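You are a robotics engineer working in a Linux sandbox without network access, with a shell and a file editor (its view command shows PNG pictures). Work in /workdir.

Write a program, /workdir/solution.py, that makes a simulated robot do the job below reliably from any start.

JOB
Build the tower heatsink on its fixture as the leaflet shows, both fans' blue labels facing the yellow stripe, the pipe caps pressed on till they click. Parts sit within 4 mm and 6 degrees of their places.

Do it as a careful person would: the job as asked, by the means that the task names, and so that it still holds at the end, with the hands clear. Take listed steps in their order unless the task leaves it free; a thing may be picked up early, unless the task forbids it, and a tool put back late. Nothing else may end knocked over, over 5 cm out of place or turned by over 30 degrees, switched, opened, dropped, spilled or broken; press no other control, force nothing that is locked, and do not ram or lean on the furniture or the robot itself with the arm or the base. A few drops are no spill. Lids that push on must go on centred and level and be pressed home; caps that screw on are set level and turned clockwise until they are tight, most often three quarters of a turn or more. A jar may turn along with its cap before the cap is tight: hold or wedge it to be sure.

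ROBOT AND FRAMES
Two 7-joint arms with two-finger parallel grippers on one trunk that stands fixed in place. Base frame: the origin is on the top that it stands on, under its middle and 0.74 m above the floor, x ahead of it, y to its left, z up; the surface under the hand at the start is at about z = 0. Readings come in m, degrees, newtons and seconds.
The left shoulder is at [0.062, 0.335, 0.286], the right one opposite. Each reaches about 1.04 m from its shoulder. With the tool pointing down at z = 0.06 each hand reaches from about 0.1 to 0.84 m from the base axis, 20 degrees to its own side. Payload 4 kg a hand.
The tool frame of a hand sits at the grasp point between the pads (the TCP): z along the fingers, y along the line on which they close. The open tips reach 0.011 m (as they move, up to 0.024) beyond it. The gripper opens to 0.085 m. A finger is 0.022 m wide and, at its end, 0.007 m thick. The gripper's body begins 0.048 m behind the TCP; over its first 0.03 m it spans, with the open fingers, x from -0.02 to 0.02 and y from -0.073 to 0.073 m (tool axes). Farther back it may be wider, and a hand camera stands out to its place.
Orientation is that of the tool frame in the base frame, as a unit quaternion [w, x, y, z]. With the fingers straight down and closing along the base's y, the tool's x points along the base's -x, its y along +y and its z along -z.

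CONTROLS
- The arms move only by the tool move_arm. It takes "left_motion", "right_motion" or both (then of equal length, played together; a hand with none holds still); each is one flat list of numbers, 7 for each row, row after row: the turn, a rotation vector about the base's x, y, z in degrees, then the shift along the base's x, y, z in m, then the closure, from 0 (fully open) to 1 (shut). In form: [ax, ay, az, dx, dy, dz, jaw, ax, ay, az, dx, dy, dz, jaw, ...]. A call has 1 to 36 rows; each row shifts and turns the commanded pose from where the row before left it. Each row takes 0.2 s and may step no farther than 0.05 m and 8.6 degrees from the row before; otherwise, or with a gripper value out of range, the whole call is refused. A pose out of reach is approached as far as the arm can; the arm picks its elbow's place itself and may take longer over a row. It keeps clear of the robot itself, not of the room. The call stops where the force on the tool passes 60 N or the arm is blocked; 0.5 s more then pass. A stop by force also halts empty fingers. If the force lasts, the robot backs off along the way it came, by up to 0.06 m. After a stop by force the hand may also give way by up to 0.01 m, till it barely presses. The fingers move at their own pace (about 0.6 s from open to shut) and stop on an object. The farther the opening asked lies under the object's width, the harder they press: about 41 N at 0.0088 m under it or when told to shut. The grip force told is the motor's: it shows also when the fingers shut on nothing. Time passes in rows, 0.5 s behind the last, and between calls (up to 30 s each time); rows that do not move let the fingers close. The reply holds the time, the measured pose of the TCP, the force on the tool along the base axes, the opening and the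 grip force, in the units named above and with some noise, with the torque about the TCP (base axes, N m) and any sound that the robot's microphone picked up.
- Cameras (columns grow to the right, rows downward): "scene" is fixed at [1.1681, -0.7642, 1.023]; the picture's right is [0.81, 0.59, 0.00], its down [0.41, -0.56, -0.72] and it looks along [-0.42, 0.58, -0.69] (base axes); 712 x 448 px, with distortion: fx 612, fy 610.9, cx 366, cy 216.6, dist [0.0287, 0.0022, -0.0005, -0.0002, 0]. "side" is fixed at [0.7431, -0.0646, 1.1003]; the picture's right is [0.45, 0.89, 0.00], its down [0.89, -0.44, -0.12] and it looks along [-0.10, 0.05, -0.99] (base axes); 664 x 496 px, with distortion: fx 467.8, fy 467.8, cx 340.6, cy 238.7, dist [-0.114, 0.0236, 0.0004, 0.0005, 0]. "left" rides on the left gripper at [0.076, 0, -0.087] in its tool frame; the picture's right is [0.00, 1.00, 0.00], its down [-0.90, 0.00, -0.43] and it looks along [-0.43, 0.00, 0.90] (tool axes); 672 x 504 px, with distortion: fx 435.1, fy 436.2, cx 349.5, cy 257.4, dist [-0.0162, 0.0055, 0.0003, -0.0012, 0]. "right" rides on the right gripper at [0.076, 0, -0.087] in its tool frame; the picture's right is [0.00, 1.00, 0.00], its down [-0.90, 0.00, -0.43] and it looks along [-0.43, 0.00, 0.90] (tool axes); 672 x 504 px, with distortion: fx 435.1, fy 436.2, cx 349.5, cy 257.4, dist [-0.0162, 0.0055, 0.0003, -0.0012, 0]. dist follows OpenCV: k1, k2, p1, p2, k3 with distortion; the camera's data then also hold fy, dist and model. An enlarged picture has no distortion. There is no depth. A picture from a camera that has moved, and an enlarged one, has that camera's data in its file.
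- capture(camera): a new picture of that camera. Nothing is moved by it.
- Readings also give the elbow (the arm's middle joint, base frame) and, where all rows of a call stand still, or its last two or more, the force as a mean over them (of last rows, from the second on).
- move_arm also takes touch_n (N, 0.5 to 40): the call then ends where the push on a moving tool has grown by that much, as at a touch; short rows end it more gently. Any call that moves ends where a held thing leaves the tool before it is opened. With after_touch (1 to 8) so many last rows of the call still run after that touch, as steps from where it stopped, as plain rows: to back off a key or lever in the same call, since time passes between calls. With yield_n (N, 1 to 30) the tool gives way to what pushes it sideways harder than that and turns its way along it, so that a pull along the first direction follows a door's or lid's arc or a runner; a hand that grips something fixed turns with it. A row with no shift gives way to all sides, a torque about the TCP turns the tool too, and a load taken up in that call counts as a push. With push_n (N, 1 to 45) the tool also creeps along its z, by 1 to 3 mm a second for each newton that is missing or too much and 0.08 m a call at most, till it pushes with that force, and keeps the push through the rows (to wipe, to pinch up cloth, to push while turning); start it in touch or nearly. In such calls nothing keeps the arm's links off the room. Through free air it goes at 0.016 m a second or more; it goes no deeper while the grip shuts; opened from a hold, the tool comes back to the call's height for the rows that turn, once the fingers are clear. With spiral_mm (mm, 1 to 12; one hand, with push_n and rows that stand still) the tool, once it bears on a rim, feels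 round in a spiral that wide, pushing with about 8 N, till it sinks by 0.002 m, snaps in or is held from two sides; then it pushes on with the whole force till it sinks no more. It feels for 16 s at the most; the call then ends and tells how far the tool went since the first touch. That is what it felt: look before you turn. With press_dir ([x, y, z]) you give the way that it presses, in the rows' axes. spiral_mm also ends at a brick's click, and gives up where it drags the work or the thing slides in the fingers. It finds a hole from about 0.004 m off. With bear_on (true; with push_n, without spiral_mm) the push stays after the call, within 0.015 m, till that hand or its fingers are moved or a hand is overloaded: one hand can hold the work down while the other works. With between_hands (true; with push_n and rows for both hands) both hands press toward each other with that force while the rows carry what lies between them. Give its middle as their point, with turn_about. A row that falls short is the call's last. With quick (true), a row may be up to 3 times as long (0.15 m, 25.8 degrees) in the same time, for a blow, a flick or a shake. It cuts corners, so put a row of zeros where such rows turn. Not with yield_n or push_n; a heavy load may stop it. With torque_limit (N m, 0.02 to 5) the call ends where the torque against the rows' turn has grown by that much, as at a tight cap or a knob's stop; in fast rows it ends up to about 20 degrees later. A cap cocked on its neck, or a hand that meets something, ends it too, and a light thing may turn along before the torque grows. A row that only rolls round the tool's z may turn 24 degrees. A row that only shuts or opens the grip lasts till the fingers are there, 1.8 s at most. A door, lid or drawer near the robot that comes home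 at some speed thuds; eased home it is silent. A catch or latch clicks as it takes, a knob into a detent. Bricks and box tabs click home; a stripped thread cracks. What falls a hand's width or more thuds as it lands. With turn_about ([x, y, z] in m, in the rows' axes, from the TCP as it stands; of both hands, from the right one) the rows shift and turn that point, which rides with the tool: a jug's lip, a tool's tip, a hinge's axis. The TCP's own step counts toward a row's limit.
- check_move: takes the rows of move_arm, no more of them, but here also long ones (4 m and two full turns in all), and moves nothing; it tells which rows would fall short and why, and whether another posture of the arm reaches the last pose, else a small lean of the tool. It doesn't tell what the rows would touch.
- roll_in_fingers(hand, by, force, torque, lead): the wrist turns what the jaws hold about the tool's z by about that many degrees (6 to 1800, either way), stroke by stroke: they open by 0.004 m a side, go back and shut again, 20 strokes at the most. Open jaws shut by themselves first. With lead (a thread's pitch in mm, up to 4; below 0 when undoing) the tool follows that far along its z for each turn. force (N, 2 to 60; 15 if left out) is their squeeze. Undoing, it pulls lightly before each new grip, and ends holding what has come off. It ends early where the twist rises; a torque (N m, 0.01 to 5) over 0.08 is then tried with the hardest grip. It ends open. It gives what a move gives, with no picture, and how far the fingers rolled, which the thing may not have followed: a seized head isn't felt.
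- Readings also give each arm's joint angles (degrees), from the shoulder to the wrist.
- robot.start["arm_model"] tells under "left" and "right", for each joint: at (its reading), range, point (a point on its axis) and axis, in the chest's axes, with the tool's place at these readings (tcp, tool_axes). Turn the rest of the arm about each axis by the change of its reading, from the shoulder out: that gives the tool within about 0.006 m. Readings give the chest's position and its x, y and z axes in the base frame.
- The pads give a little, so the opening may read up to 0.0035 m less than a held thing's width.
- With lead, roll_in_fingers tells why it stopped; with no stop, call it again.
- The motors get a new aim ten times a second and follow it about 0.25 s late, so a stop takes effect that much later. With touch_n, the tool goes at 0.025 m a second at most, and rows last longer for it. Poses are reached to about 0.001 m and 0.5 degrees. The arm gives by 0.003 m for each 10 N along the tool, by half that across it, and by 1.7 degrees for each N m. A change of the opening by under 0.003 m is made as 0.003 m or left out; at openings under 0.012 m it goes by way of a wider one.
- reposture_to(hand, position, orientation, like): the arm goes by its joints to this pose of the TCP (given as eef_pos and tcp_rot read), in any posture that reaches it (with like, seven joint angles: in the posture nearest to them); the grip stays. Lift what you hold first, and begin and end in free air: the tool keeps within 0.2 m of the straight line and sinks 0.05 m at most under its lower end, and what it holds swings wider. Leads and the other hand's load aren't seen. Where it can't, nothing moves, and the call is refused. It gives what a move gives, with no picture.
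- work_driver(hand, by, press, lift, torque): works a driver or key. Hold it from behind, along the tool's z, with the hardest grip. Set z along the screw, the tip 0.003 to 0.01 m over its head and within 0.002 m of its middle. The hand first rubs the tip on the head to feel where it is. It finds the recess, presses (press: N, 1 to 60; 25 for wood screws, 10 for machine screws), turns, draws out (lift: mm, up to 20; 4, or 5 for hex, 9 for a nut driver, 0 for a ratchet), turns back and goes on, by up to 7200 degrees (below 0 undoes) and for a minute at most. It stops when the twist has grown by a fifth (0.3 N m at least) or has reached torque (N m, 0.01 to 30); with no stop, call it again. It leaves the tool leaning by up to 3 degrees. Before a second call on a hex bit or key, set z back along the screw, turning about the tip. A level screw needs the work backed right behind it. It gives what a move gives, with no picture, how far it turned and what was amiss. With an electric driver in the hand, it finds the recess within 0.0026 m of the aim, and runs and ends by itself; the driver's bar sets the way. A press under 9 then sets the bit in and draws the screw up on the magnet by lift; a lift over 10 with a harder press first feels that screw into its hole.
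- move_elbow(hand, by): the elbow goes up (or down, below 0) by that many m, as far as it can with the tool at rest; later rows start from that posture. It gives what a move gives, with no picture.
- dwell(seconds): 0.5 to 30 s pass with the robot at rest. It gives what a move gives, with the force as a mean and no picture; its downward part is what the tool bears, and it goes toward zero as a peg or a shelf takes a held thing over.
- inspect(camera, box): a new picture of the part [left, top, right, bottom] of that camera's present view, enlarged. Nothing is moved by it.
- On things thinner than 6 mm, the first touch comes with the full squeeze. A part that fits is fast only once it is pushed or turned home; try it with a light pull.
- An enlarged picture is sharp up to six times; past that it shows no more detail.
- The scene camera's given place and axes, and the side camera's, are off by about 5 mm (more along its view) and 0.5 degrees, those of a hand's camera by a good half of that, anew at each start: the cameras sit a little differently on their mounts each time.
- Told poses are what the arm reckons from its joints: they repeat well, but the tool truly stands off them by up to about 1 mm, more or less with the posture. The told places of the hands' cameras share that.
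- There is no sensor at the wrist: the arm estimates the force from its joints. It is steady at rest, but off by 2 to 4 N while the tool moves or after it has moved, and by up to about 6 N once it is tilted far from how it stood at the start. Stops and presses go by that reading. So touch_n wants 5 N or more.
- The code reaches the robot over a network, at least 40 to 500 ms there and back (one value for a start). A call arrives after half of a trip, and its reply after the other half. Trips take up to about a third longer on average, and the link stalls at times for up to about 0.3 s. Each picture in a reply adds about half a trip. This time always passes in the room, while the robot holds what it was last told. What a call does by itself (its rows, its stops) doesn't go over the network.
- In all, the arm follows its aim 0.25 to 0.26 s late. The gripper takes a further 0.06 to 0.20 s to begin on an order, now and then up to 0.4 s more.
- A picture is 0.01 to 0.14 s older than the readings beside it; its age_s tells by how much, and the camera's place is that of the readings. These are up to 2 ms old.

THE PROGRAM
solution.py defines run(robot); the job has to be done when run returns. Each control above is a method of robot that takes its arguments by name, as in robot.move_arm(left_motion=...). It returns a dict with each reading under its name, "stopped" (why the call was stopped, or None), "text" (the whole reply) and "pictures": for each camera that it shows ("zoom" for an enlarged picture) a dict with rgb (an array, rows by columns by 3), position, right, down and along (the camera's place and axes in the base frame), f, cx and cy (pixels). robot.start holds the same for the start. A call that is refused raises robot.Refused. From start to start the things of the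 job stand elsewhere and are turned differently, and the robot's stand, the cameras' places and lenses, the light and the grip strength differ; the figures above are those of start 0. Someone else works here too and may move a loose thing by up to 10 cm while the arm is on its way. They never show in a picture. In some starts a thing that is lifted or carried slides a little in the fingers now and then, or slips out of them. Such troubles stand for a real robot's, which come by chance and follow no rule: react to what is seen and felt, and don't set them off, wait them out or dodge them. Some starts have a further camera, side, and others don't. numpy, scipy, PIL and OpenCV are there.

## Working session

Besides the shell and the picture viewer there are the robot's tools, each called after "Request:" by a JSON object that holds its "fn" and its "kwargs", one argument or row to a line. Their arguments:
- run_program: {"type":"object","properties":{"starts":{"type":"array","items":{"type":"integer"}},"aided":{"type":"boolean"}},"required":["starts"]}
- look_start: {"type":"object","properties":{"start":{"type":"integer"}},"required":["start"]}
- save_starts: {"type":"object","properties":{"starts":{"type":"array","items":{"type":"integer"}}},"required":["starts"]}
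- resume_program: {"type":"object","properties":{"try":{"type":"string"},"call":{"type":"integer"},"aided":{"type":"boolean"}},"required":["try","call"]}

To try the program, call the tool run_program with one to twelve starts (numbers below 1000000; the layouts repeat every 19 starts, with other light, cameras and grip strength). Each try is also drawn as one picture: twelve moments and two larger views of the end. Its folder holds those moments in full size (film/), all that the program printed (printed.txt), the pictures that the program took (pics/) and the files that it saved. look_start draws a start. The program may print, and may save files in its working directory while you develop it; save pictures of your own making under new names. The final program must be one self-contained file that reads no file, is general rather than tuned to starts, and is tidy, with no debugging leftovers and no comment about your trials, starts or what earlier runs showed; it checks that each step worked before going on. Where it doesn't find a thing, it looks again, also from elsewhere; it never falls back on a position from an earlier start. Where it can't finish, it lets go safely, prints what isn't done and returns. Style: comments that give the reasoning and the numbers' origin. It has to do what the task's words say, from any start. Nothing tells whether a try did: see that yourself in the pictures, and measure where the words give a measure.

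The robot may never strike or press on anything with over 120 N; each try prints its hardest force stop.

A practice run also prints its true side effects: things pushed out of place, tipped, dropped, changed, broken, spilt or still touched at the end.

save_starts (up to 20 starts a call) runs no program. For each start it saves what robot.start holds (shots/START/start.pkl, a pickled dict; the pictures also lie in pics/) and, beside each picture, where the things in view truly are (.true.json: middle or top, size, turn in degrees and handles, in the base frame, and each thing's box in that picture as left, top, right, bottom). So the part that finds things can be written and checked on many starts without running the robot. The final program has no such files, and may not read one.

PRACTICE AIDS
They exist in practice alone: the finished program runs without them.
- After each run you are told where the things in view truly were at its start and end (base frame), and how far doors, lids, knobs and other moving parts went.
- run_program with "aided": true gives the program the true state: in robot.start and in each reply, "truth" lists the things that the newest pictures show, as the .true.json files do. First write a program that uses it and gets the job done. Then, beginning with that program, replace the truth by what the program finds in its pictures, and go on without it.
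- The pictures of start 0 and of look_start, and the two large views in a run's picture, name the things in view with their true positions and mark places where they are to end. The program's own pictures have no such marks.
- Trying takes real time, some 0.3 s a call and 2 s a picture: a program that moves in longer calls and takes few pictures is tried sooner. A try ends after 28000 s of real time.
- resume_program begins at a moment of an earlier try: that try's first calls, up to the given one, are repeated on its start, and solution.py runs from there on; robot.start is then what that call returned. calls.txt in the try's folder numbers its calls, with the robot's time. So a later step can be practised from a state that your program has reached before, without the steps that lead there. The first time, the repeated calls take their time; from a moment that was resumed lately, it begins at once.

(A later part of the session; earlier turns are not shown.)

Request:
{"fn": "run_program", "kwargs": {
  "starts": [111,112,113,114,115,116,117,118,119,120,121,122]
}}

```text
start 111: the program ran to its end; ended at 2313 s after 885 calls; force stops 0; side effects: none; picture: runs/044_start111/film.png
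truly, at the start (base frame, m): base block middle [0.585, -0.245, 0.018], turned 90.0 degrees; spring bracket middle [0.51, -0.245, 0.021], turned 90.0 degrees; fan cradle middle [0.395, -0.24, 0.021], turned 90.0 degrees; tower fan middle [0.57, 0.3, 0.046], turned 90.0 degrees; tower fan middle [0.485, 0.3, 0.046], turned 90.0 degrees; fin pack middle [0.581, 0.14, 0.013], turned 90.0 degrees; fin pack middle [0.507, 0.14, 0.013], turned 90.0 degrees; fin pack middle [0.433, 0.14, 0.013], turned 90.0 degrees; fin pack middle [0.359, 0.14, 0.013], turned 90.0 degrees; fin pack middle [0.385, 0.3, 0.013], turned 90.0 degrees; top cover middle [0.41, -0.4, 0.015], turned 90.0 degrees; short heat pipe middle [0.52, -0.46, 0.082], turned 90.0 degrees; short heat pipe middle [0.52, -0.42, 0.082], turned 90.0 degrees; short heat pipe middle [0.52, -0.38, 0.082], turned 90.0 degrees; short heat pipe middle [0.52, -0.34, 0.082], turned 90.0 degrees; pipe cap middle [0.585, -0.46, 0.017], turned 90.0 degrees
truly, at the end (base frame, m): base block middle [0.5, -0.05, 0.03], turned 90.0 degrees; spring bracket middle [0.5, -0.051, 0.049], turned 90.0 degrees; fan cradle middle [0.5, -0.05, 0.06], turned 90.0 degrees; tower fan middle [0.535, -0.05, 0.102], turned 90.0 degrees; tower fan middle [0.465, -0.049, 0.102], turned 90.0 degrees; fin pack middle [0.5, -0.05, 0.079], turned 90.0 degrees; fin pack middle [0.5, -0.05, 0.107], turned 90.0 degrees; fin pack middle [0.5, -0.05, 0.121], turned 90.0 degrees; fin pack middle [0.5, -0.05, 0.093], turned 90.0 degrees; fin pack middle [0.5, -0.05, 0.135], turned 90.0 degrees; top cover middle [0.5, -0.05, 0.145], turned 90.0 degrees; short heat pipe middle [0.5, -0.017, 0.098], turned 101.0 degrees; short heat pipe middle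 [0.5, -0.039, 0.098], turned 90.0 degrees; short heat pipe middle [0.5, -0.061, 0.098], turned 88.0 degrees; short heat pipe middle [0.5, -0.083, 0.098], turned 79.0 degrees; pipe cap middle [0.585, -0.46, 0.017], turned 90.0 degrees
Setback: the right arm was held up (out of reach)
Setback: the right arm was held up (out of reach)
Setback: the right arm was held up (out of reach)
Setback: the right arm was held up (out of reach)
Not finished: no loose pipe cap was found that could be taken.  Not built in: pipe cap

start 112: the program ran to its end; ended at 1364 s after 562 calls; force stops 0; side effects: none; picture: runs/044_start112/film.png
truly, at the start (base frame, m): base block middle [0.585, -0.195, 0.018], turned 90.0 degrees; spring bracket middle [0.51, -0.195, 0.021], turned 90.0 degrees; fan cradle middle [0.395, -0.19, 0.021], turned 90.0 degrees; tower fan middle [0.567, 0.366, 0.046], turned 91.0 degrees; tower fan middle [0.482, 0.365, 0.046], turned 91.0 degrees; fin pack middle [0.581, 0.206, 0.013], turned 91.0 degrees; fin pack middle [0.507, 0.205, 0.013], turned 91.0 degrees; fin pack middle [0.433, 0.204, 0.013], turned 91.0 degrees; fin pack middle [0.359, 0.203, 0.013], turned 91.0 degrees; fin pack middle [0.382, 0.363, 0.013], turned 91.0 degrees; top cover middle [0.41, -0.35, 0.015], turned 90.0 degrees; short heat pipe middle [0.52, -0.41, 0.082], turned 90.0 degrees; short heat pipe middle [0.52, -0.37, 0.082], turned 90.0 degrees; short heat pipe middle [0.52, -0.33, 0.082], turned 90.0 degrees; short heat pipe middle [0.52, -0.29, 0.082], turned 90.0 degrees; pipe cap middle [0.585, -0.41, 0.017], turned 90.0 degrees
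truly, at the end (base frame, m): base block middle [0.5, 0.0, 0.03], turned 90.0 degrees; spring bracket middle [0.501, 0.0, 0.049], turned 90.0 degrees; fan cradle middle [0.5, 0.0, 0.06], turned 90.0 degrees; tower fan middle [0.535, 0.0, 0.102], turned 90.0 degrees; tower fan middle [0.465, 0.0, 0.102], turned 90.0 degrees; fin pack middle [0.5, 0.0, 0.135], turned 90.0 degrees; fin pack middle [0.5, 0.0, 0.107], turned 90.0 degrees; fin pack middle [0.5, 0.0, 0.121], turned 90.0 degrees; fin pack middle [0.5, 0.0, 0.093], turned 90.0 degrees; fin pack middle [0.5, 0.0, 0.079], turned 90.0 degrees; top cover middle [0.5, 0.0, 0.145], turned 90.0 degrees; short heat pipe middle [0.5, -0.011, 0.098], turned 89.0 degrees; short heat pipe middle [0.5, -0.033, 0.098], turned 91.0 degrees; short heat pipe middle [0.5, 0.033, 0.098], turned 89.0 degrees; short heat pipe middle [0.5, 0.011, 0.098], turned 89.0 degrees; pipe cap middle [0.5, 0.033, 0.166], turned 90.0 degrees
The heatsink is built.

start 113: the program ran to its end; ended at 1082 s after 517 calls; force stops 0; side effects: none; picture: runs/044_start113/film.png
truly, at the start (base frame, m): base block middle [0.585, -0.245, 0.018], turned 90.0 degrees; spring bracket middle [0.51, -0.245, 0.021], turned 90.0 degrees; fan cradle middle [0.395, -0.24, 0.021], turned 90.0 degrees; tower fan middle [0.57, 0.3, 0.046], turned 90.0 degrees; tower fan middle [0.485, 0.3, 0.046], turned 90.0 degrees; fin pack middle [0.581, 0.14, 0.013], turned 90.0 degrees; fin pack middle [0.507, 0.14, 0.013], turned 90.0 degrees; fin pack middle [0.433, 0.14, 0.013], turned 90.0 degrees; fin pack middle [0.359, 0.14, 0.013], turned 90.0 degrees; fin pack middle [0.385, 0.3, 0.013], turned 90.0 degrees; top cover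 middle [0.41, -0.4, 0.015], turned 90.0 degrees; short heat pipe middle [0.52, -0.46, 0.082], turned 90.0 degrees; short heat pipe middle [0.52, -0.42, 0.082], turned 90.0 degrees; short heat pipe middle [0.52, -0.38, 0.082], turned 90.0 degrees; short heat pipe middle [0.52, -0.34, 0.082], turned 90.0 degrees; pipe cap middle [0.585, -0.46, 0.017], turned 90.0 degrees
truly, at the end (base frame, m): base block middle [0.5, -0.05, 0.03], turned 90.0 degrees; spring bracket middle [0.501, -0.051, 0.049], turned 90.0 degrees; fan cradle middle [0.5, -0.051, 0.06], turned 90.0 degrees; tower fan middle [0.536, -0.051, 0.102], turned 89.0 degrees; tower fan middle [0.465, -0.051, 0.102], turned 90.0 degrees; fin pack middle [0.5, -0.051, 0.121], turned 90.0 degrees; fin pack middle [0.5, -0.051, 0.093], turned 90.0 degrees; fin pack middle [0.5, -0.051, 0.135], turned 90.0 degrees; fin pack middle [0.5, -0.051, 0.107], turned 90.0 degrees; fin pack middle [0.5, -0.051, 0.079], turned 90.0 degrees; top cover middle [0.5, -0.051, 0.145], turned 90.0 degrees; short heat pipe middle [0.5, -0.062, 0.098], turned 101.0 degrees; short heat pipe middle [0.5, -0.084, 0.098], turned 79.0 degrees; short heat pipe middle [0.5, -0.018, 0.098], turned 101.0 degrees; short heat pipe middle [0.5, -0.04, 0.098], turned 96.0 degrees; pipe cap middle [0.5, -0.04, 0.166], turned 91.0 degrees
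The heatsink is built.

start 114: the program ran to its end; ended at 1065 s after 494 calls; force stops 0; side effects: none; picture: runs/044_start114/film.png
truly, at the start (base frame, m): base block middle [0.635, -0.195, 0.018], turned 90.0 degrees; spring bracket middle [0.56, -0.195, 0.021], turned 90.0 degrees; fan cradle middle [0.445, -0.19, 0.021], turned 90.0 degrees; tower fan middle [0.634, 0.378, 0.046], turned 91.0 degrees; tower fan middle [0.549, 0.377, 0.046], turned 91.0 degrees; fin pack middle [0.648, 0.219, 0.013], turned 91.0 degrees; fin pack middle [0.574, 0.217, 0.013], turned 91.0 degrees; fin pack middle [0.5, 0.216, 0.013], turned 91.0 degrees; fin pack middle [0.426, 0.215, 0.013], turned 91.0 degrees; fin pack middle [0.449, 0.375, 0.013], turned 91.0 degrees; top cover middle [0.46, -0.35, 0.015], turned 90.0 degrees; short heat pipe middle [0.57, -0.41, 0.082], turned 90.0 degrees; short heat pipe middle [0.57, -0.37, 0.082], turned 90.0 degrees; short heat pipe middle [0.57, -0.33, 0.082], turned 90.0 degrees; short heat pipe middle [0.57, -0.29, 0.082], turned 90.0 degrees; pipe cap middle [0.635, -0.41, 0.017], turned 90.0 degrees
truly, at the end (base frame, m): base block middle [0.55, 0.0, 0.03], turned 90.0 degrees; spring bracket middle [0.551, 0.001, 0.049], turned 90.0 degrees; fan cradle middle [0.551, 0.0, 0.06], turned 90.0 degrees; tower fan middle [0.586, 0.001, 0.102], turned 90.0 degrees; tower fan middle [0.516, 0.0, 0.102], turned 90.0 degrees; fin pack middle [0.551, 0.0, 0.135], turned 90.0 degrees; fin pack middle [0.551, 0.0, 0.079], turned 90.0 degrees; fin pack middle [0.551, 0.0, 0.107], turned 90.0 degrees; fin pack middle [0.551, 0.0, 0.093], turned 90.0 degrees; fin pack middle [0.551, 0.0, 0.121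], turned 90.0 degrees; top cover middle [0.551, 0.0, 0.145], turned 90.0 degrees; short heat pipe middle [0.551, -0.033, 0.098], turned 96.0 degrees; short heat pipe middle [0.55, -0.011, 0.098], turned 95.0 degrees; short heat pipe middle [0.55, 0.033, 0.098], turned 92.0 degrees; short heat pipe middle [0.55, 0.012, 0.098], turned 96.0 degrees; pipe cap middle [0.55, 0.012, 0.166], turned 90.0 degrees
The heatsink is built.

start 115: the program ran to its end; ended at 1039 s after 497 calls; force stops 0; side effects: none; picture: runs/044_start115/film.png
truly, at the start (base frame, m): base block middle [0.585, -0.245, 0.018], turned 90.0 degrees; spring bracket middle [0.51, -0.245, 0.021], turned 90.0 degrees; fan cradle middle [0.395, -0.24, 0.021], turned 90.0 degrees; tower fan middle [0.585, 0.333, 0.046], turned 92.0 degrees; tower fan middle [0.501, 0.329, 0.046], turned 92.0 degrees; fin pack middle [0.603, 0.173, 0.013], turned 92.0 degrees; fin pack middle [0.529, 0.17, 0.013], turned 92.0 degrees; fin pack middle [0.455, 0.167, 0.013], turned 92.0 degrees; fin pack middle [0.381, 0.164, 0.013], turned 92.0 degrees; fin pack middle [0.401, 0.325, 0.013], turned 92.0 degrees; top cover middle [0.41, -0.4, 0.015], turned 90.0 degrees; short heat pipe middle [0.52, -0.46, 0.082], turned 90.0 degrees; short heat pipe middle [0.52, -0.42, 0.082], turned 90.0 degrees; short heat pipe middle [0.52, -0.38, 0.082], turned 90.0 degrees; short heat pipe middle [0.52, -0.34, 0.082], turned 90.0 degrees; pipe cap middle [0.585, -0.46, 0.017], turned 90.0 degrees
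truly, at the end (base frame, m): base block middle [0.5, -0.05, 0.03], turned 90.0 degrees; spring bracket middle [0.501, -0.05, 0.049], turned 90.0 degrees; fan cradle middle [0.501, -0.05, 0.06], turned 90.0 degrees; tower fan middle [0.536, -0.05, 0.102], turned 90.0 degrees; tower fan middle [0.466, -0.051, 0.102], turned 90.0 degrees; fin pack middle [0.501, -0.05, 0.107], turned 90.0 degrees; fin pack middle [0.501, -0.05, 0.079], turned 90.0 degrees; fin pack middle [0.501, -0.05, 0.121], turned 90.0 degrees; fin pack middle [0.501, -0.05, 0.093], turned 90.0 degrees; fin pack middle [0.501, -0.05, 0.135], turned 90.0 degrees; top cover middle [0.501, -0.05, 0.145], turned 90.0 degrees; short heat pipe middle [0.501, -0.083, 0.098], turned 95.0 degrees; short heat pipe middle [0.501, -0.061, 0.098], turned 94.0 degrees; short heat pipe middle [0.5, -0.017, 0.098], turned 95.0 degrees; short heat pipe middle [0.5, -0.039, 0.098], turned 94.0 degrees; pipe cap middle [0.5, -0.017, 0.166], turned 90.0 degrees
The heatsink is built.

start 116: the program ran to its end; ended at 1258 s after 494 calls; force stops 0; side effects: none; picture: runs/044_start116/film.png
truly, at the start (base frame, m): base block middle [0.585, -0.245, 0.018], turned 90.0 degrees; spring bracket middle [0.51, -0.245, 0.021], turned 90.0 degrees; fan cradle middle [0.395, -0.24, 0.021], turned 90.0 degrees; tower fan middle [0.57, 0.3, 0.046], turned 90.0 degrees; tower fan middle [0.485, 0.3, 0.046], turned 90.0 degrees; fin pack middle [0.581, 0.14, 0.013], turned 90.0 degrees; fin pack middle [0.507, 0.14, 0.013], turned 90.0 degrees; fin pack middle [0.433, 0.14, 0.013], turned 90.0 degrees; fin pack middle [0.359, 0.14, 0.013], turned 90.0 degrees; fin pack middle [0.385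, 0.3, 0.013], turned 90.0 degrees; top cover middle [0.41, -0.4, 0.015], turned 90.0 degrees; short heat pipe middle [0.52, -0.46, 0.082], turned 90.0 degrees; short heat pipe middle [0.52, -0.42, 0.082], turned 90.0 degrees; short heat pipe middle [0.52, -0.38, 0.082], turned 90.0 degrees; short heat pipe middle [0.52, -0.34, 0.082], turned 90.0 degrees; pipe cap middle [0.585, -0.46, 0.017], turned 90.0 degrees
truly, at the end (base frame, m): base block middle [0.501, -0.05, 0.03], turned 90.0 degrees; spring bracket middle [0.501, -0.051, 0.049], turned 90.0 degrees; fan cradle middle [0.5, -0.05, 0.06], turned 90.0 degrees; tower fan middle [0.536, -0.05, 0.102], turned 90.0 degrees; tower fan middle [0.466, -0.05, 0.102], turned 90.0 degrees; fin pack middle [0.5, -0.05, 0.107], turned 90.0 degrees; fin pack middle [0.5, -0.05, 0.121], turned 90.0 degrees; fin pack middle [0.5, -0.05, 0.135], turned 90.0 degrees; fin pack middle [0.5, -0.05, 0.093], turned 90.0 degrees; fin pack middle [0.5, -0.05, 0.079], turned 90.0 degrees; top cover middle [0.5, -0.05, 0.145], turned 90.0 degrees; short heat pipe middle [0.501, -0.083, 0.098], turned 90.0 degrees; short heat pipe middle [0.501, -0.061, 0.098], turned 90.0 degrees; short heat pipe middle [0.501, -0.017, 0.098], turned 91.0 degrees; short heat pipe middle [0.501, -0.039, 0.098], turned 91.0 degrees; pipe cap middle [0.5, -0.084, 0.166], turned 90.0 degrees
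The heatsink is built.

start 117: the program ran to its end; ended at 1122 s after 517 calls; force stops 0; side effects: none; picture: runs/044_start117/film.png
truly, at the start (base frame, m): base block middle [0.635, -0.195, 0.018], turned 90.0 degrees; spring bracket middle [0.56, -0.195, 0.021], turned 90.0 degrees; fan cradle middle [0.445, -0.19, 0.021], turned 90.0 degrees; tower fan middle [0.62, 0.35, 0.046], turned 90.0 degrees; tower fan middle [0.535, 0.35, 0.046], turned 90.0 degrees; fin pack middle [0.631, 0.19, 0.013], turned 90.0 degrees; fin pack middle [0.557, 0.19, 0.013], turned 90.0 degrees; fin pack middle [0.483, 0.19, 0.013], turned 90.0 degrees; fin pack middle [0.409, 0.19, 0.013], turned 90.0 degrees; fin pack middle [0.435, 0.35, 0.013], turned 90.0 degrees; top cover middle [0.46, -0.35, 0.015], turned 90.0 degrees; short heat pipe middle [0.57, -0.41, 0.082], turned 90.0 degrees; short heat pipe middle [0.57, -0.37, 0.082], turned 90.0 degrees; short heat pipe middle [0.57, -0.33, 0.082], turned 90.0 degrees; short heat pipe middle [0.57, -0.29, 0.082], turned 90.0 degrees; pipe cap middle [0.635, -0.41, 0.017], turned 90.0 degrees
truly, at the end (base frame, m): base block middle [0.55, 0.0, 0.03], turned 90.0 degrees; spring bracket middle [0.551, 0.0, 0.049], turned 90.0 degrees; fan cradle middle [0.55, 0.0, 0.06], turned 90.0 degrees; tower fan middle [0.585, 0.0, 0.102], turned 91.0 degrees; tower fan middle [0.515, -0.001, 0.102], turned 90.0 degrees; fin pack middle [0.549, 0.0, 0.135], turned 91.0 degrees; fin pack middle [0.55, 0.0, 0.079], turned 90.0 degrees; fin pack middle [0.549, 0.0, 0.121], turned 91.0 degrees; fin pack middle [0.55, 0.0, 0.107], turned 90.0 degrees; fin pack middle [0.55, 0.0, 0.093], turned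 91.0 degrees; top cover middle [0.549, 0.0, 0.145], turned 91.0 degrees; short heat pipe middle [0.55, -0.033, 0.098], turned 89.0 degrees; short heat pipe middle [0.549, 0.033, 0.098], turned 88.0 degrees; short heat pipe middle [0.55, 0.011, 0.098], turned 93.0 degrees; short heat pipe middle [0.55, -0.011, 0.098], turned 93.0 degrees; pipe cap middle [0.549, -0.011, 0.166], turned 94.0 degrees
The heatsink is built.

start 118: the program ran to its end; ended at 1309 s after 502 calls; force stops 0; side effects: none; picture: runs/044_start118/film.png
truly, at the start (base frame, m): base block middle [0.635, -0.195, 0.018], turned 90.0 degrees; spring bracket middle [0.56, -0.195, 0.021], turned 90.0 degrees; fan cradle middle [0.445, -0.19, 0.021], turned 90.0 degrees; tower fan middle [0.623, 0.372, 0.046], turned 88.0 degrees; tower fan middle [0.538, 0.374, 0.046], turned 88.0 degrees; fin pack middle [0.63, 0.212, 0.013], turned 88.0 degrees; fin pack middle [0.556, 0.214, 0.013], turned 88.0 degrees; fin pack middle [0.482, 0.216, 0.013], turned 88.0 degrees; fin pack middle [0.408, 0.218, 0.013], turned 88.0 degrees; fin pack middle [0.438, 0.377, 0.013], turned 88.0 degrees; top cover middle [0.46, -0.35, 0.015], turned 90.0 degrees; short heat pipe middle [0.57, -0.41, 0.082], turned 90.0 degrees; short heat pipe middle [0.57, -0.37, 0.082], turned 90.0 degrees; short heat pipe middle [0.57, -0.33, 0.082], turned 90.0 degrees; short heat pipe middle [0.57, -0.29, 0.082], turned 90.0 degrees; pipe cap middle [0.635, -0.41, 0.017], turned 90.0 degrees
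truly, at the end (base frame, m): base block middle [0.55, 0.0, 0.03], turned 90.0 degrees; spring bracket middle [0.551, 0.0, 0.049], turned 90.0 degrees; fan cradle middle [0.55, 0.0, 0.06], turned 90.0 degrees; tower fan middle [0.585, -0.001, 0.102], turned 90.0 degrees; tower fan middle [0.515, 0.0, 0.102], turned 90.0 degrees; fin pack middle [0.55, 0.0, 0.121], turned 89.0 degrees; fin pack middle [0.55, 0.0, 0.093], turned 90.0 degrees; fin pack middle [0.55, 0.0, 0.135], turned 89.0 degrees; fin pack middle [0.55, 0.0, 0.079], turned 90.0 degrees; fin pack middle [0.55, 0.0, 0.107], turned 90.0 degrees; top cover middle [0.549, 0.0, 0.145], turned 89.0 degrees; short heat pipe middle [0.55, -0.011, 0.098], turned 90.0 degrees; short heat pipe middle [0.549, -0.033, 0.098], turned 90.0 degrees; short heat pipe middle [0.55, 0.033, 0.098], turned 90.0 degrees; short heat pipe middle [0.55, 0.011, 0.098], turned 90.0 degrees; pipe cap middle [0.549, -0.011, 0.166], turned 90.0 degrees
The heatsink is built.

start 119: the program ran to its end; ended at 1118 s after 407 calls; force stops 0; side effects: none; picture: runs/044_start119/film.png
truly, at the start (base frame, m): base block middle [0.585, -0.245, 0.018], turned 90.0 degrees; spring bracket middle [0.51, -0.245, 0.021], turned 90.0 degrees; fan cradle middle [0.395, -0.24, 0.021], turned 90.0 degrees; tower fan middle [0.571, 0.315, 0.046], turned 90.0 degrees; tower fan middle [0.486, 0.315, 0.046], turned 90.0 degrees; fin pack middle [0.583, 0.155, 0.013], turned 90.0 degrees; fin pack middle [0.509, 0.155, 0.013], turned 90.0 degrees; fin pack middle [0.435, 0.154, 0.013], turned 90.0 degrees; fin pack middle [0.361, 0.154, 0.013], turned 90.0 degrees; fin pack middle [0.386, 0.314, 0.013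], turned 90.0 degrees; top cover middle [0.41, -0.4, 0.015], turned 90.0 degrees; short heat pipe middle [0.52, -0.46, 0.082], turned 90.0 degrees; short heat pipe middle [0.52, -0.42, 0.082], turned 90.0 degrees; short heat pipe middle [0.52, -0.38, 0.082], turned 90.0 degrees; short heat pipe middle [0.52, -0.34, 0.082], turned 90.0 degrees; pipe cap middle [0.585, -0.46, 0.017], turned 90.0 degrees
truly, at the end (base frame, m): base block middle [0.436, -0.052, 0.03], turned 93.0 degrees; spring bracket middle [0.51, -0.245, 0.021], turned 90.0 degrees; fan cradle middle [0.395, -0.24, 0.021], turned 90.0 degrees; tower fan middle [0.571, 0.315, 0.046], turned 90.0 degrees; tower fan middle [0.486, 0.315, 0.046], turned 90.0 degrees; fin pack middle [0.583, 0.155, 0.013], turned 90.0 degrees; fin pack middle [0.509, 0.155, 0.013], turned 90.0 degrees; fin pack middle [0.435, 0.154, 0.013], turned 90.0 degrees; fin pack middle [0.361, 0.154, 0.013], turned 90.0 degrees; fin pack middle [0.386, 0.314, 0.013], turned 90.0 degrees; top cover middle [0.41, -0.4, 0.015], turned 90.0 degrees; short heat pipe middle [0.52, -0.46, 0.082], turned 90.0 degrees; short heat pipe middle [0.52, -0.42, 0.082], turned 90.0 degrees; short heat pipe middle [0.52, -0.38, 0.082], turned 90.0 degrees; short heat pipe middle [0.52, -0.34, 0.082], turned 90.0 degrees; pipe cap middle [0.585, -0.46, 0.017], turned 90.0 degrees
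Setback: the base block slipped out of the fingers
Not finished: no loose base block was found that could be taken.  Not built in: base block, heat pipe, heat pipe, heat pipe, heat pipe, spring bracket, fan cradle, fin pack, fin pack, fin pack, fin pack, fin pack, fan, fan, top cover, pipe cap, pipe cap, pipe cap, pipe cap

start 120: the program ran to its end; ended at 1157 s after 499 calls; force stops 0; side effects: none; picture: runs/044_start120/film.png
truly, at the start (base frame, m): base block middle [0.585, -0.195, 0.018], turned 90.0 degrees; spring bracket middle [0.51, -0.195, 0.021], turned 90.0 degrees; fan cradle middle [0.395, -0.19, 0.021], turned 90.0 degrees; tower fan middle [0.57, 0.35, 0.046], turned 90.0 degrees; tower fan middle [0.485, 0.35, 0.046], turned 90.0 degrees; fin pack middle [0.581, 0.19, 0.013], turned 90.0 degrees; fin pack middle [0.507, 0.19, 0.013], turned 90.0 degrees; fin pack middle [0.433, 0.19, 0.013], turned 90.0 degrees; fin pack middle [0.359, 0.19, 0.013], turned 90.0 degrees; fin pack middle [0.385, 0.35, 0.013], turned 90.0 degrees; top cover middle [0.41, -0.35, 0.015], turned 90.0 degrees; short heat pipe middle [0.52, -0.41, 0.082], turned 90.0 degrees; short heat pipe middle [0.52, -0.37, 0.082], turned 90.0 degrees; short heat pipe middle [0.52, -0.33, 0.082], turned 90.0 degrees; short heat pipe middle [0.52, -0.29, 0.082], turned 90.0 degrees; pipe cap middle [0.585, -0.41, 0.017], turned 90.0 degrees
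truly, at the end (base frame, m): base block middle [0.5, 0.0, 0.03], turned 90.0 degrees; spring bracket middle [0.5, 0.001, 0.049], turned 90.0 degrees; fan cradle middle [0.5, 0.0, 0.06], turned 89.0 degrees; tower fan middle [0.535, 0.0, 0.102], turned 89.0 degrees; tower fan middle [0.465, 0.001, 0.102], turned 89.0 degrees; fin pack middle [0.5, 0.0, 0.121], turned 89.0 degrees; fin pack middle [0.5, 0.0, 0.107], turned 89.0 degrees; fin pack middle [0.5, 0.0, 0.135], turned 89.0 degrees; fin pack middle [0.5, 0.0, 0.079], turned 89.0 degrees; fin pack middle [0.5, 0.0, 0.093], turned 89.0 degrees; top cover middle [0.5, 0.0, 0.145], turned 89.0 degrees; short heat pipe middle [0.5, -0.033, 0.098], turned 89.0 degrees; short heat pipe middle [0.5, 0.033, 0.098], turned 90.0 degrees; short heat pipe middle [0.5, 0.011, 0.098], turned 90.0 degrees; short heat pipe middle [0.5, -0.011, 0.098], turned 89.0 degrees; pipe cap middle [0.5, -0.011, 0.166], turned 90.0 degrees
The heatsink is built.

start 121: the program ran to its end; ended at 1183 s after 549 calls; force stops 0; side effects: none; picture: runs/044_start121/film.png
truly, at the start (base frame, m): base block middle [0.635, -0.195, 0.018], turned 90.0 degrees; spring bracket middle [0.56, -0.195, 0.021], turned 90.0 degrees; fan cradle middle [0.445, -0.19, 0.021], turned 90.0 degrees; tower fan middle [0.62, 0.362, 0.046], turned 89.0 degrees; tower fan middle [0.535, 0.363, 0.046], turned 89.0 degrees; fin pack middle [0.629, 0.202, 0.013], turned 89.0 degrees; fin pack middle [0.555, 0.203, 0.013], turned 89.0 degrees; fin pack middle [0.481, 0.204, 0.013], turned 89.0 degrees; fin pack middle [0.407, 0.205, 0.013], turned 89.0 degrees; fin pack middle [0.435, 0.365, 0.013], turned 89.0 degrees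; top cover middle [0.46, -0.35, 0.015], turned 90.0 degrees; short heat pipe middle [0.57, -0.41, 0.082], turned 90.0 degrees; short heat pipe middle [0.57, -0.37, 0.082], turned 90.0 degrees; short heat pipe middle [0.57, -0.33, 0.082], turned 90.0 degrees; short heat pipe middle [0.57, -0.29, 0.082], turned 90.0 degrees; pipe cap middle [0.635, -0.41, 0.017], turned 90.0 degrees
truly, at the end (base frame, m): base block middle [0.55, 0.001, 0.03], turned 90.0 degrees; spring bracket middle [0.551, 0.001, 0.049], turned 90.0 degrees; fan cradle middle [0.551, 0.0, 0.06], turned 90.0 degrees; tower fan middle [0.586, 0.0, 0.102], turned 90.0 degrees; tower fan middle [0.516, 0.0, 0.102], turned 90.0 degrees; fin pack middle [0.551, 0.001, 0.123], turned 90.0 degrees; fin pack middle [0.551, 0.001, 0.095], turned 90.0 degrees; fin pack middle [0.551, 0.001, 0.137], turned 90.0 degrees; fin pack middle [0.551, 0.001, 0.109], turned 90.0 degrees; fin pack middle [0.551, 0.001, 0.081], turned 90.0 degrees; top cover middle [0.551, 0.001, 0.147], turned 90.0 degrees; short heat pipe middle [0.551, -0.01, 0.098], turned 91.0 degrees; short heat pipe middle [0.551, 0.012, 0.098], turned 89.0 degrees; short heat pipe middle [0.551, 0.034, 0.099], turned 90.0 degrees; short heat pipe middle [0.551, -0.032, 0.098], turned 89.0 degrees; pipe cap middle [0.552, 0.034, 0.167], turned 91.0 degrees
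The heatsink is built.

start 122: the program ran to its end; ended at 1227 s after 506 calls; force stops 0; side effects: none; picture: runs/044_start122/film.png
truly, at the start (base frame, m): base block middle [0.585, -0.245, 0.018], turned 90.0 degrees; spring bracket middle [0.51, -0.245, 0.021], turned 90.0 degrees; fan cradle middle [0.395, -0.24, 0.021], turned 90.0 degrees; tower fan middle [0.57, 0.31, 0.046], turned 90.0 degrees; tower fan middle [0.485, 0.31, 0.046], turned 90.0 degrees; fin pack middle [0.581, 0.15, 0.013], turned 90.0 degrees; fin pack middle [0.507, 0.15, 0.013], turned 90.0 degrees; fin pack middle [0.433, 0.15, 0.013], turned 90.0 degrees; fin pack middle [0.359, 0.149, 0.013], turned 90.0 degrees; fin pack middle [0.385, 0.31, 0.013], turned 90.0 degrees; top cover middle [0.41, -0.4, 0.015], turned 90.0 degrees; short heat pipe middle [0.52, -0.46, 0.082], turned 90.0 degrees; short heat pipe middle [0.52, -0.42, 0.082], turned 90.0 degrees; short heat pipe middle [0.52, -0.38, 0.082], turned 90.0 degrees; short heat pipe middle [0.52, -0.34, 0.082], turned 90.0 degrees; pipe cap middle [0.585, -0.46, 0.017], turned 90.0 degrees
truly, at the end (base frame, m): base block middle [0.5, -0.05, 0.03], turned 90.0 degrees; spring bracket middle [0.5, -0.05, 0.049], turned 90.0 degrees; fan cradle middle [0.5, -0.05, 0.06], turned 90.0 degrees; tower fan middle [0.536, -0.05, 0.102], turned 90.0 degrees; tower fan middle [0.465, -0.05, 0.102], turned 90.0 degrees; fin pack middle [0.5, -0.05, 0.135], turned 90.0 degrees; fin pack middle [0.5, -0.05, 0.107], turned 90.0 degrees; fin pack middle [0.5, -0.05, 0.121], turned 90.0 degrees; fin pack middle [0.5, -0.05, 0.079], turned 90.0 degrees; fin pack middle [0.5, -0.05, 0.093], turned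 90.0 degrees; top cover middle [0.5, -0.05, 0.145], turned 90.0 degrees; short heat pipe middle [0.5, -0.061, 0.098], turned 94.0 degrees; short heat pipe middle [0.5, -0.039, 0.098], turned 94.0 degrees; short heat pipe middle [0.5, -0.017, 0.098], turned 93.0 degrees; short heat pipe middle [0.5, -0.083, 0.098], turned 95.0 degrees; pipe cap middle [0.5, -0.083, 0.166], turned 90.0 degrees
The heatsink is built.
```

```bash
cd /workdir && grep -v "^ends\|^press" runs/044_start111/log.txt | awk '/---- pipe cap \[0, 33/{p=1} p' | sed 's/  */ /g; s/\[ /[/g; s/ q \[[^]]*\]//; s/ d \[[^]]*\]//' | grep -v " mv " | grep "^----\|\[58[0-9].[0-9]* -4[56]\|\[57[0-9].[0-9]* -4[56]\|\[59[0-9].[0-9]* -4[56]\|not reached\|touched" | cut -c1-150 | head -30; echo; grep -v "^ends\|^press" runs/044_start119/log.txt | awk '/TROUBLE/{p=1} p' | sed 's/  */ /g; s/\[ /[/g' | grep -v " mv " | grep "TROUBLE\|seated\|\[4[1-5][0-9].[0-9]* -[3-7][0-9]\.\|not reached\|touched" | cut -c1-150 | head -30
```

```text
---- pipe cap [0, 33, 0] 976.2
---- pipe cap [0, 11, 0] 1051.4
---- pipe cap [0, -11, 0] 1154.4
---- pipe cap [0, -33, 0] 1224.9
survey pipe cap [8. 8.] [584.9 -458.1 27. 0. 0. 0. ] q 0.50/0.00
survey pipe cap [8. 8.] [584.6 -457.5 27. 0. 0. 0. ] q 0.50/0.00
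survey pipe cap [8. 8.] [585.3 -458.7 27. 0. 0. 0. ] q 0.60/0.70
survey pipe cap [7.8 10.5] [582.4 -457.8 13.8 -0. -0. 78.7] q 0.46/0.46
askew pipe cap False [585.3 -458.7 27. 0. 0. 0. ] 3 [584.7 -459.9 28.1 0. 0. 0. ] q 0.78/0.90 #187

TROUBLE the base block slipped out of the fingers [499.2 -49.2 219.6 -127. -127.4 0.4]
seated base block [1. 2.7 0. 0. -0. -0. ] q 0.29/0.06 #17
seated base block [-2.8 0.3 -0.1 0. -0. -0. ] q 0.33/0.00 #18
seated base block [1.2 3. 0.4 0. -0. -0.1] q 0.40/0.42 #19
survey base block [19. 42.] [434.1 -50.9 30. 0. 0. 3.1] q 0.50/0.00
survey base block [12. 42.] [429.3 -53. 43.9 -0. -0. 3. ] q 0.75/1.00
survey base block [12. 42.] [443.1 -52.3 44. -0. -0. 3. ] q 0.75/1.00
askew base block True [429.3 -53. 43.9 -0. -0. 3. ] 3 [429.3 -52.8 42.3 -0. -0.3 3.1] q 0.75/1.00 #39
close base block [429.5 -52.9 42.6 -0. -0.3 3. ] q 0.75/1.00 #40
touched at pick [430.3 -53. 64. 123.9 130. 0.4] [429.4 -52.9 56.6 123.7 130.4 0.3]
close base block [429.1 -52.7 42.7 0.4 0. -177. ] q 0.77/1.00 #41
touched at pick [429.5 -52.2 63.9 -129.9 123.8 -1.1] [429. -52.7 56.7 -130.4 123.8 -0.3]
survey base block [19. 42.] [433.9 -50.9 30. 0. 0. 3.2] q 0.50/0.00
survey base block [12. 42.] [443.6 -51.9 43.9 -0. -0. 3. ] q 0.76/1.00
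survey base block [12. 42.] [429.5 -52.8 44. 0. -0. 3.1] q 0.75/1.00
askew base block True [443.6 -51.9 43.9 -0. -0. 3. ] 3 [443.4 -51.9 42.2 0. 0.2 3. ] q 0.75/1.00 #83
close base block [443.6 -52.2 42.6 0. 0.2 3. ] q 0.75/1.00 #84
touched at pick [443.4 -52.1 64.1 -123.8 -130.3 0.5] [443.7 -52.2 56.6 -123.8 -130.5 0.2]
close base block [443.2 -51.8 42.5 -0.3 0.1 -177. ] q 0.76/1.00 #85
touched at pick [443.4 -52. 64.1 130.3 -123.5 -0.7] [443.2 -51.9 56.5 130.5 -123.8 -0.3]
```

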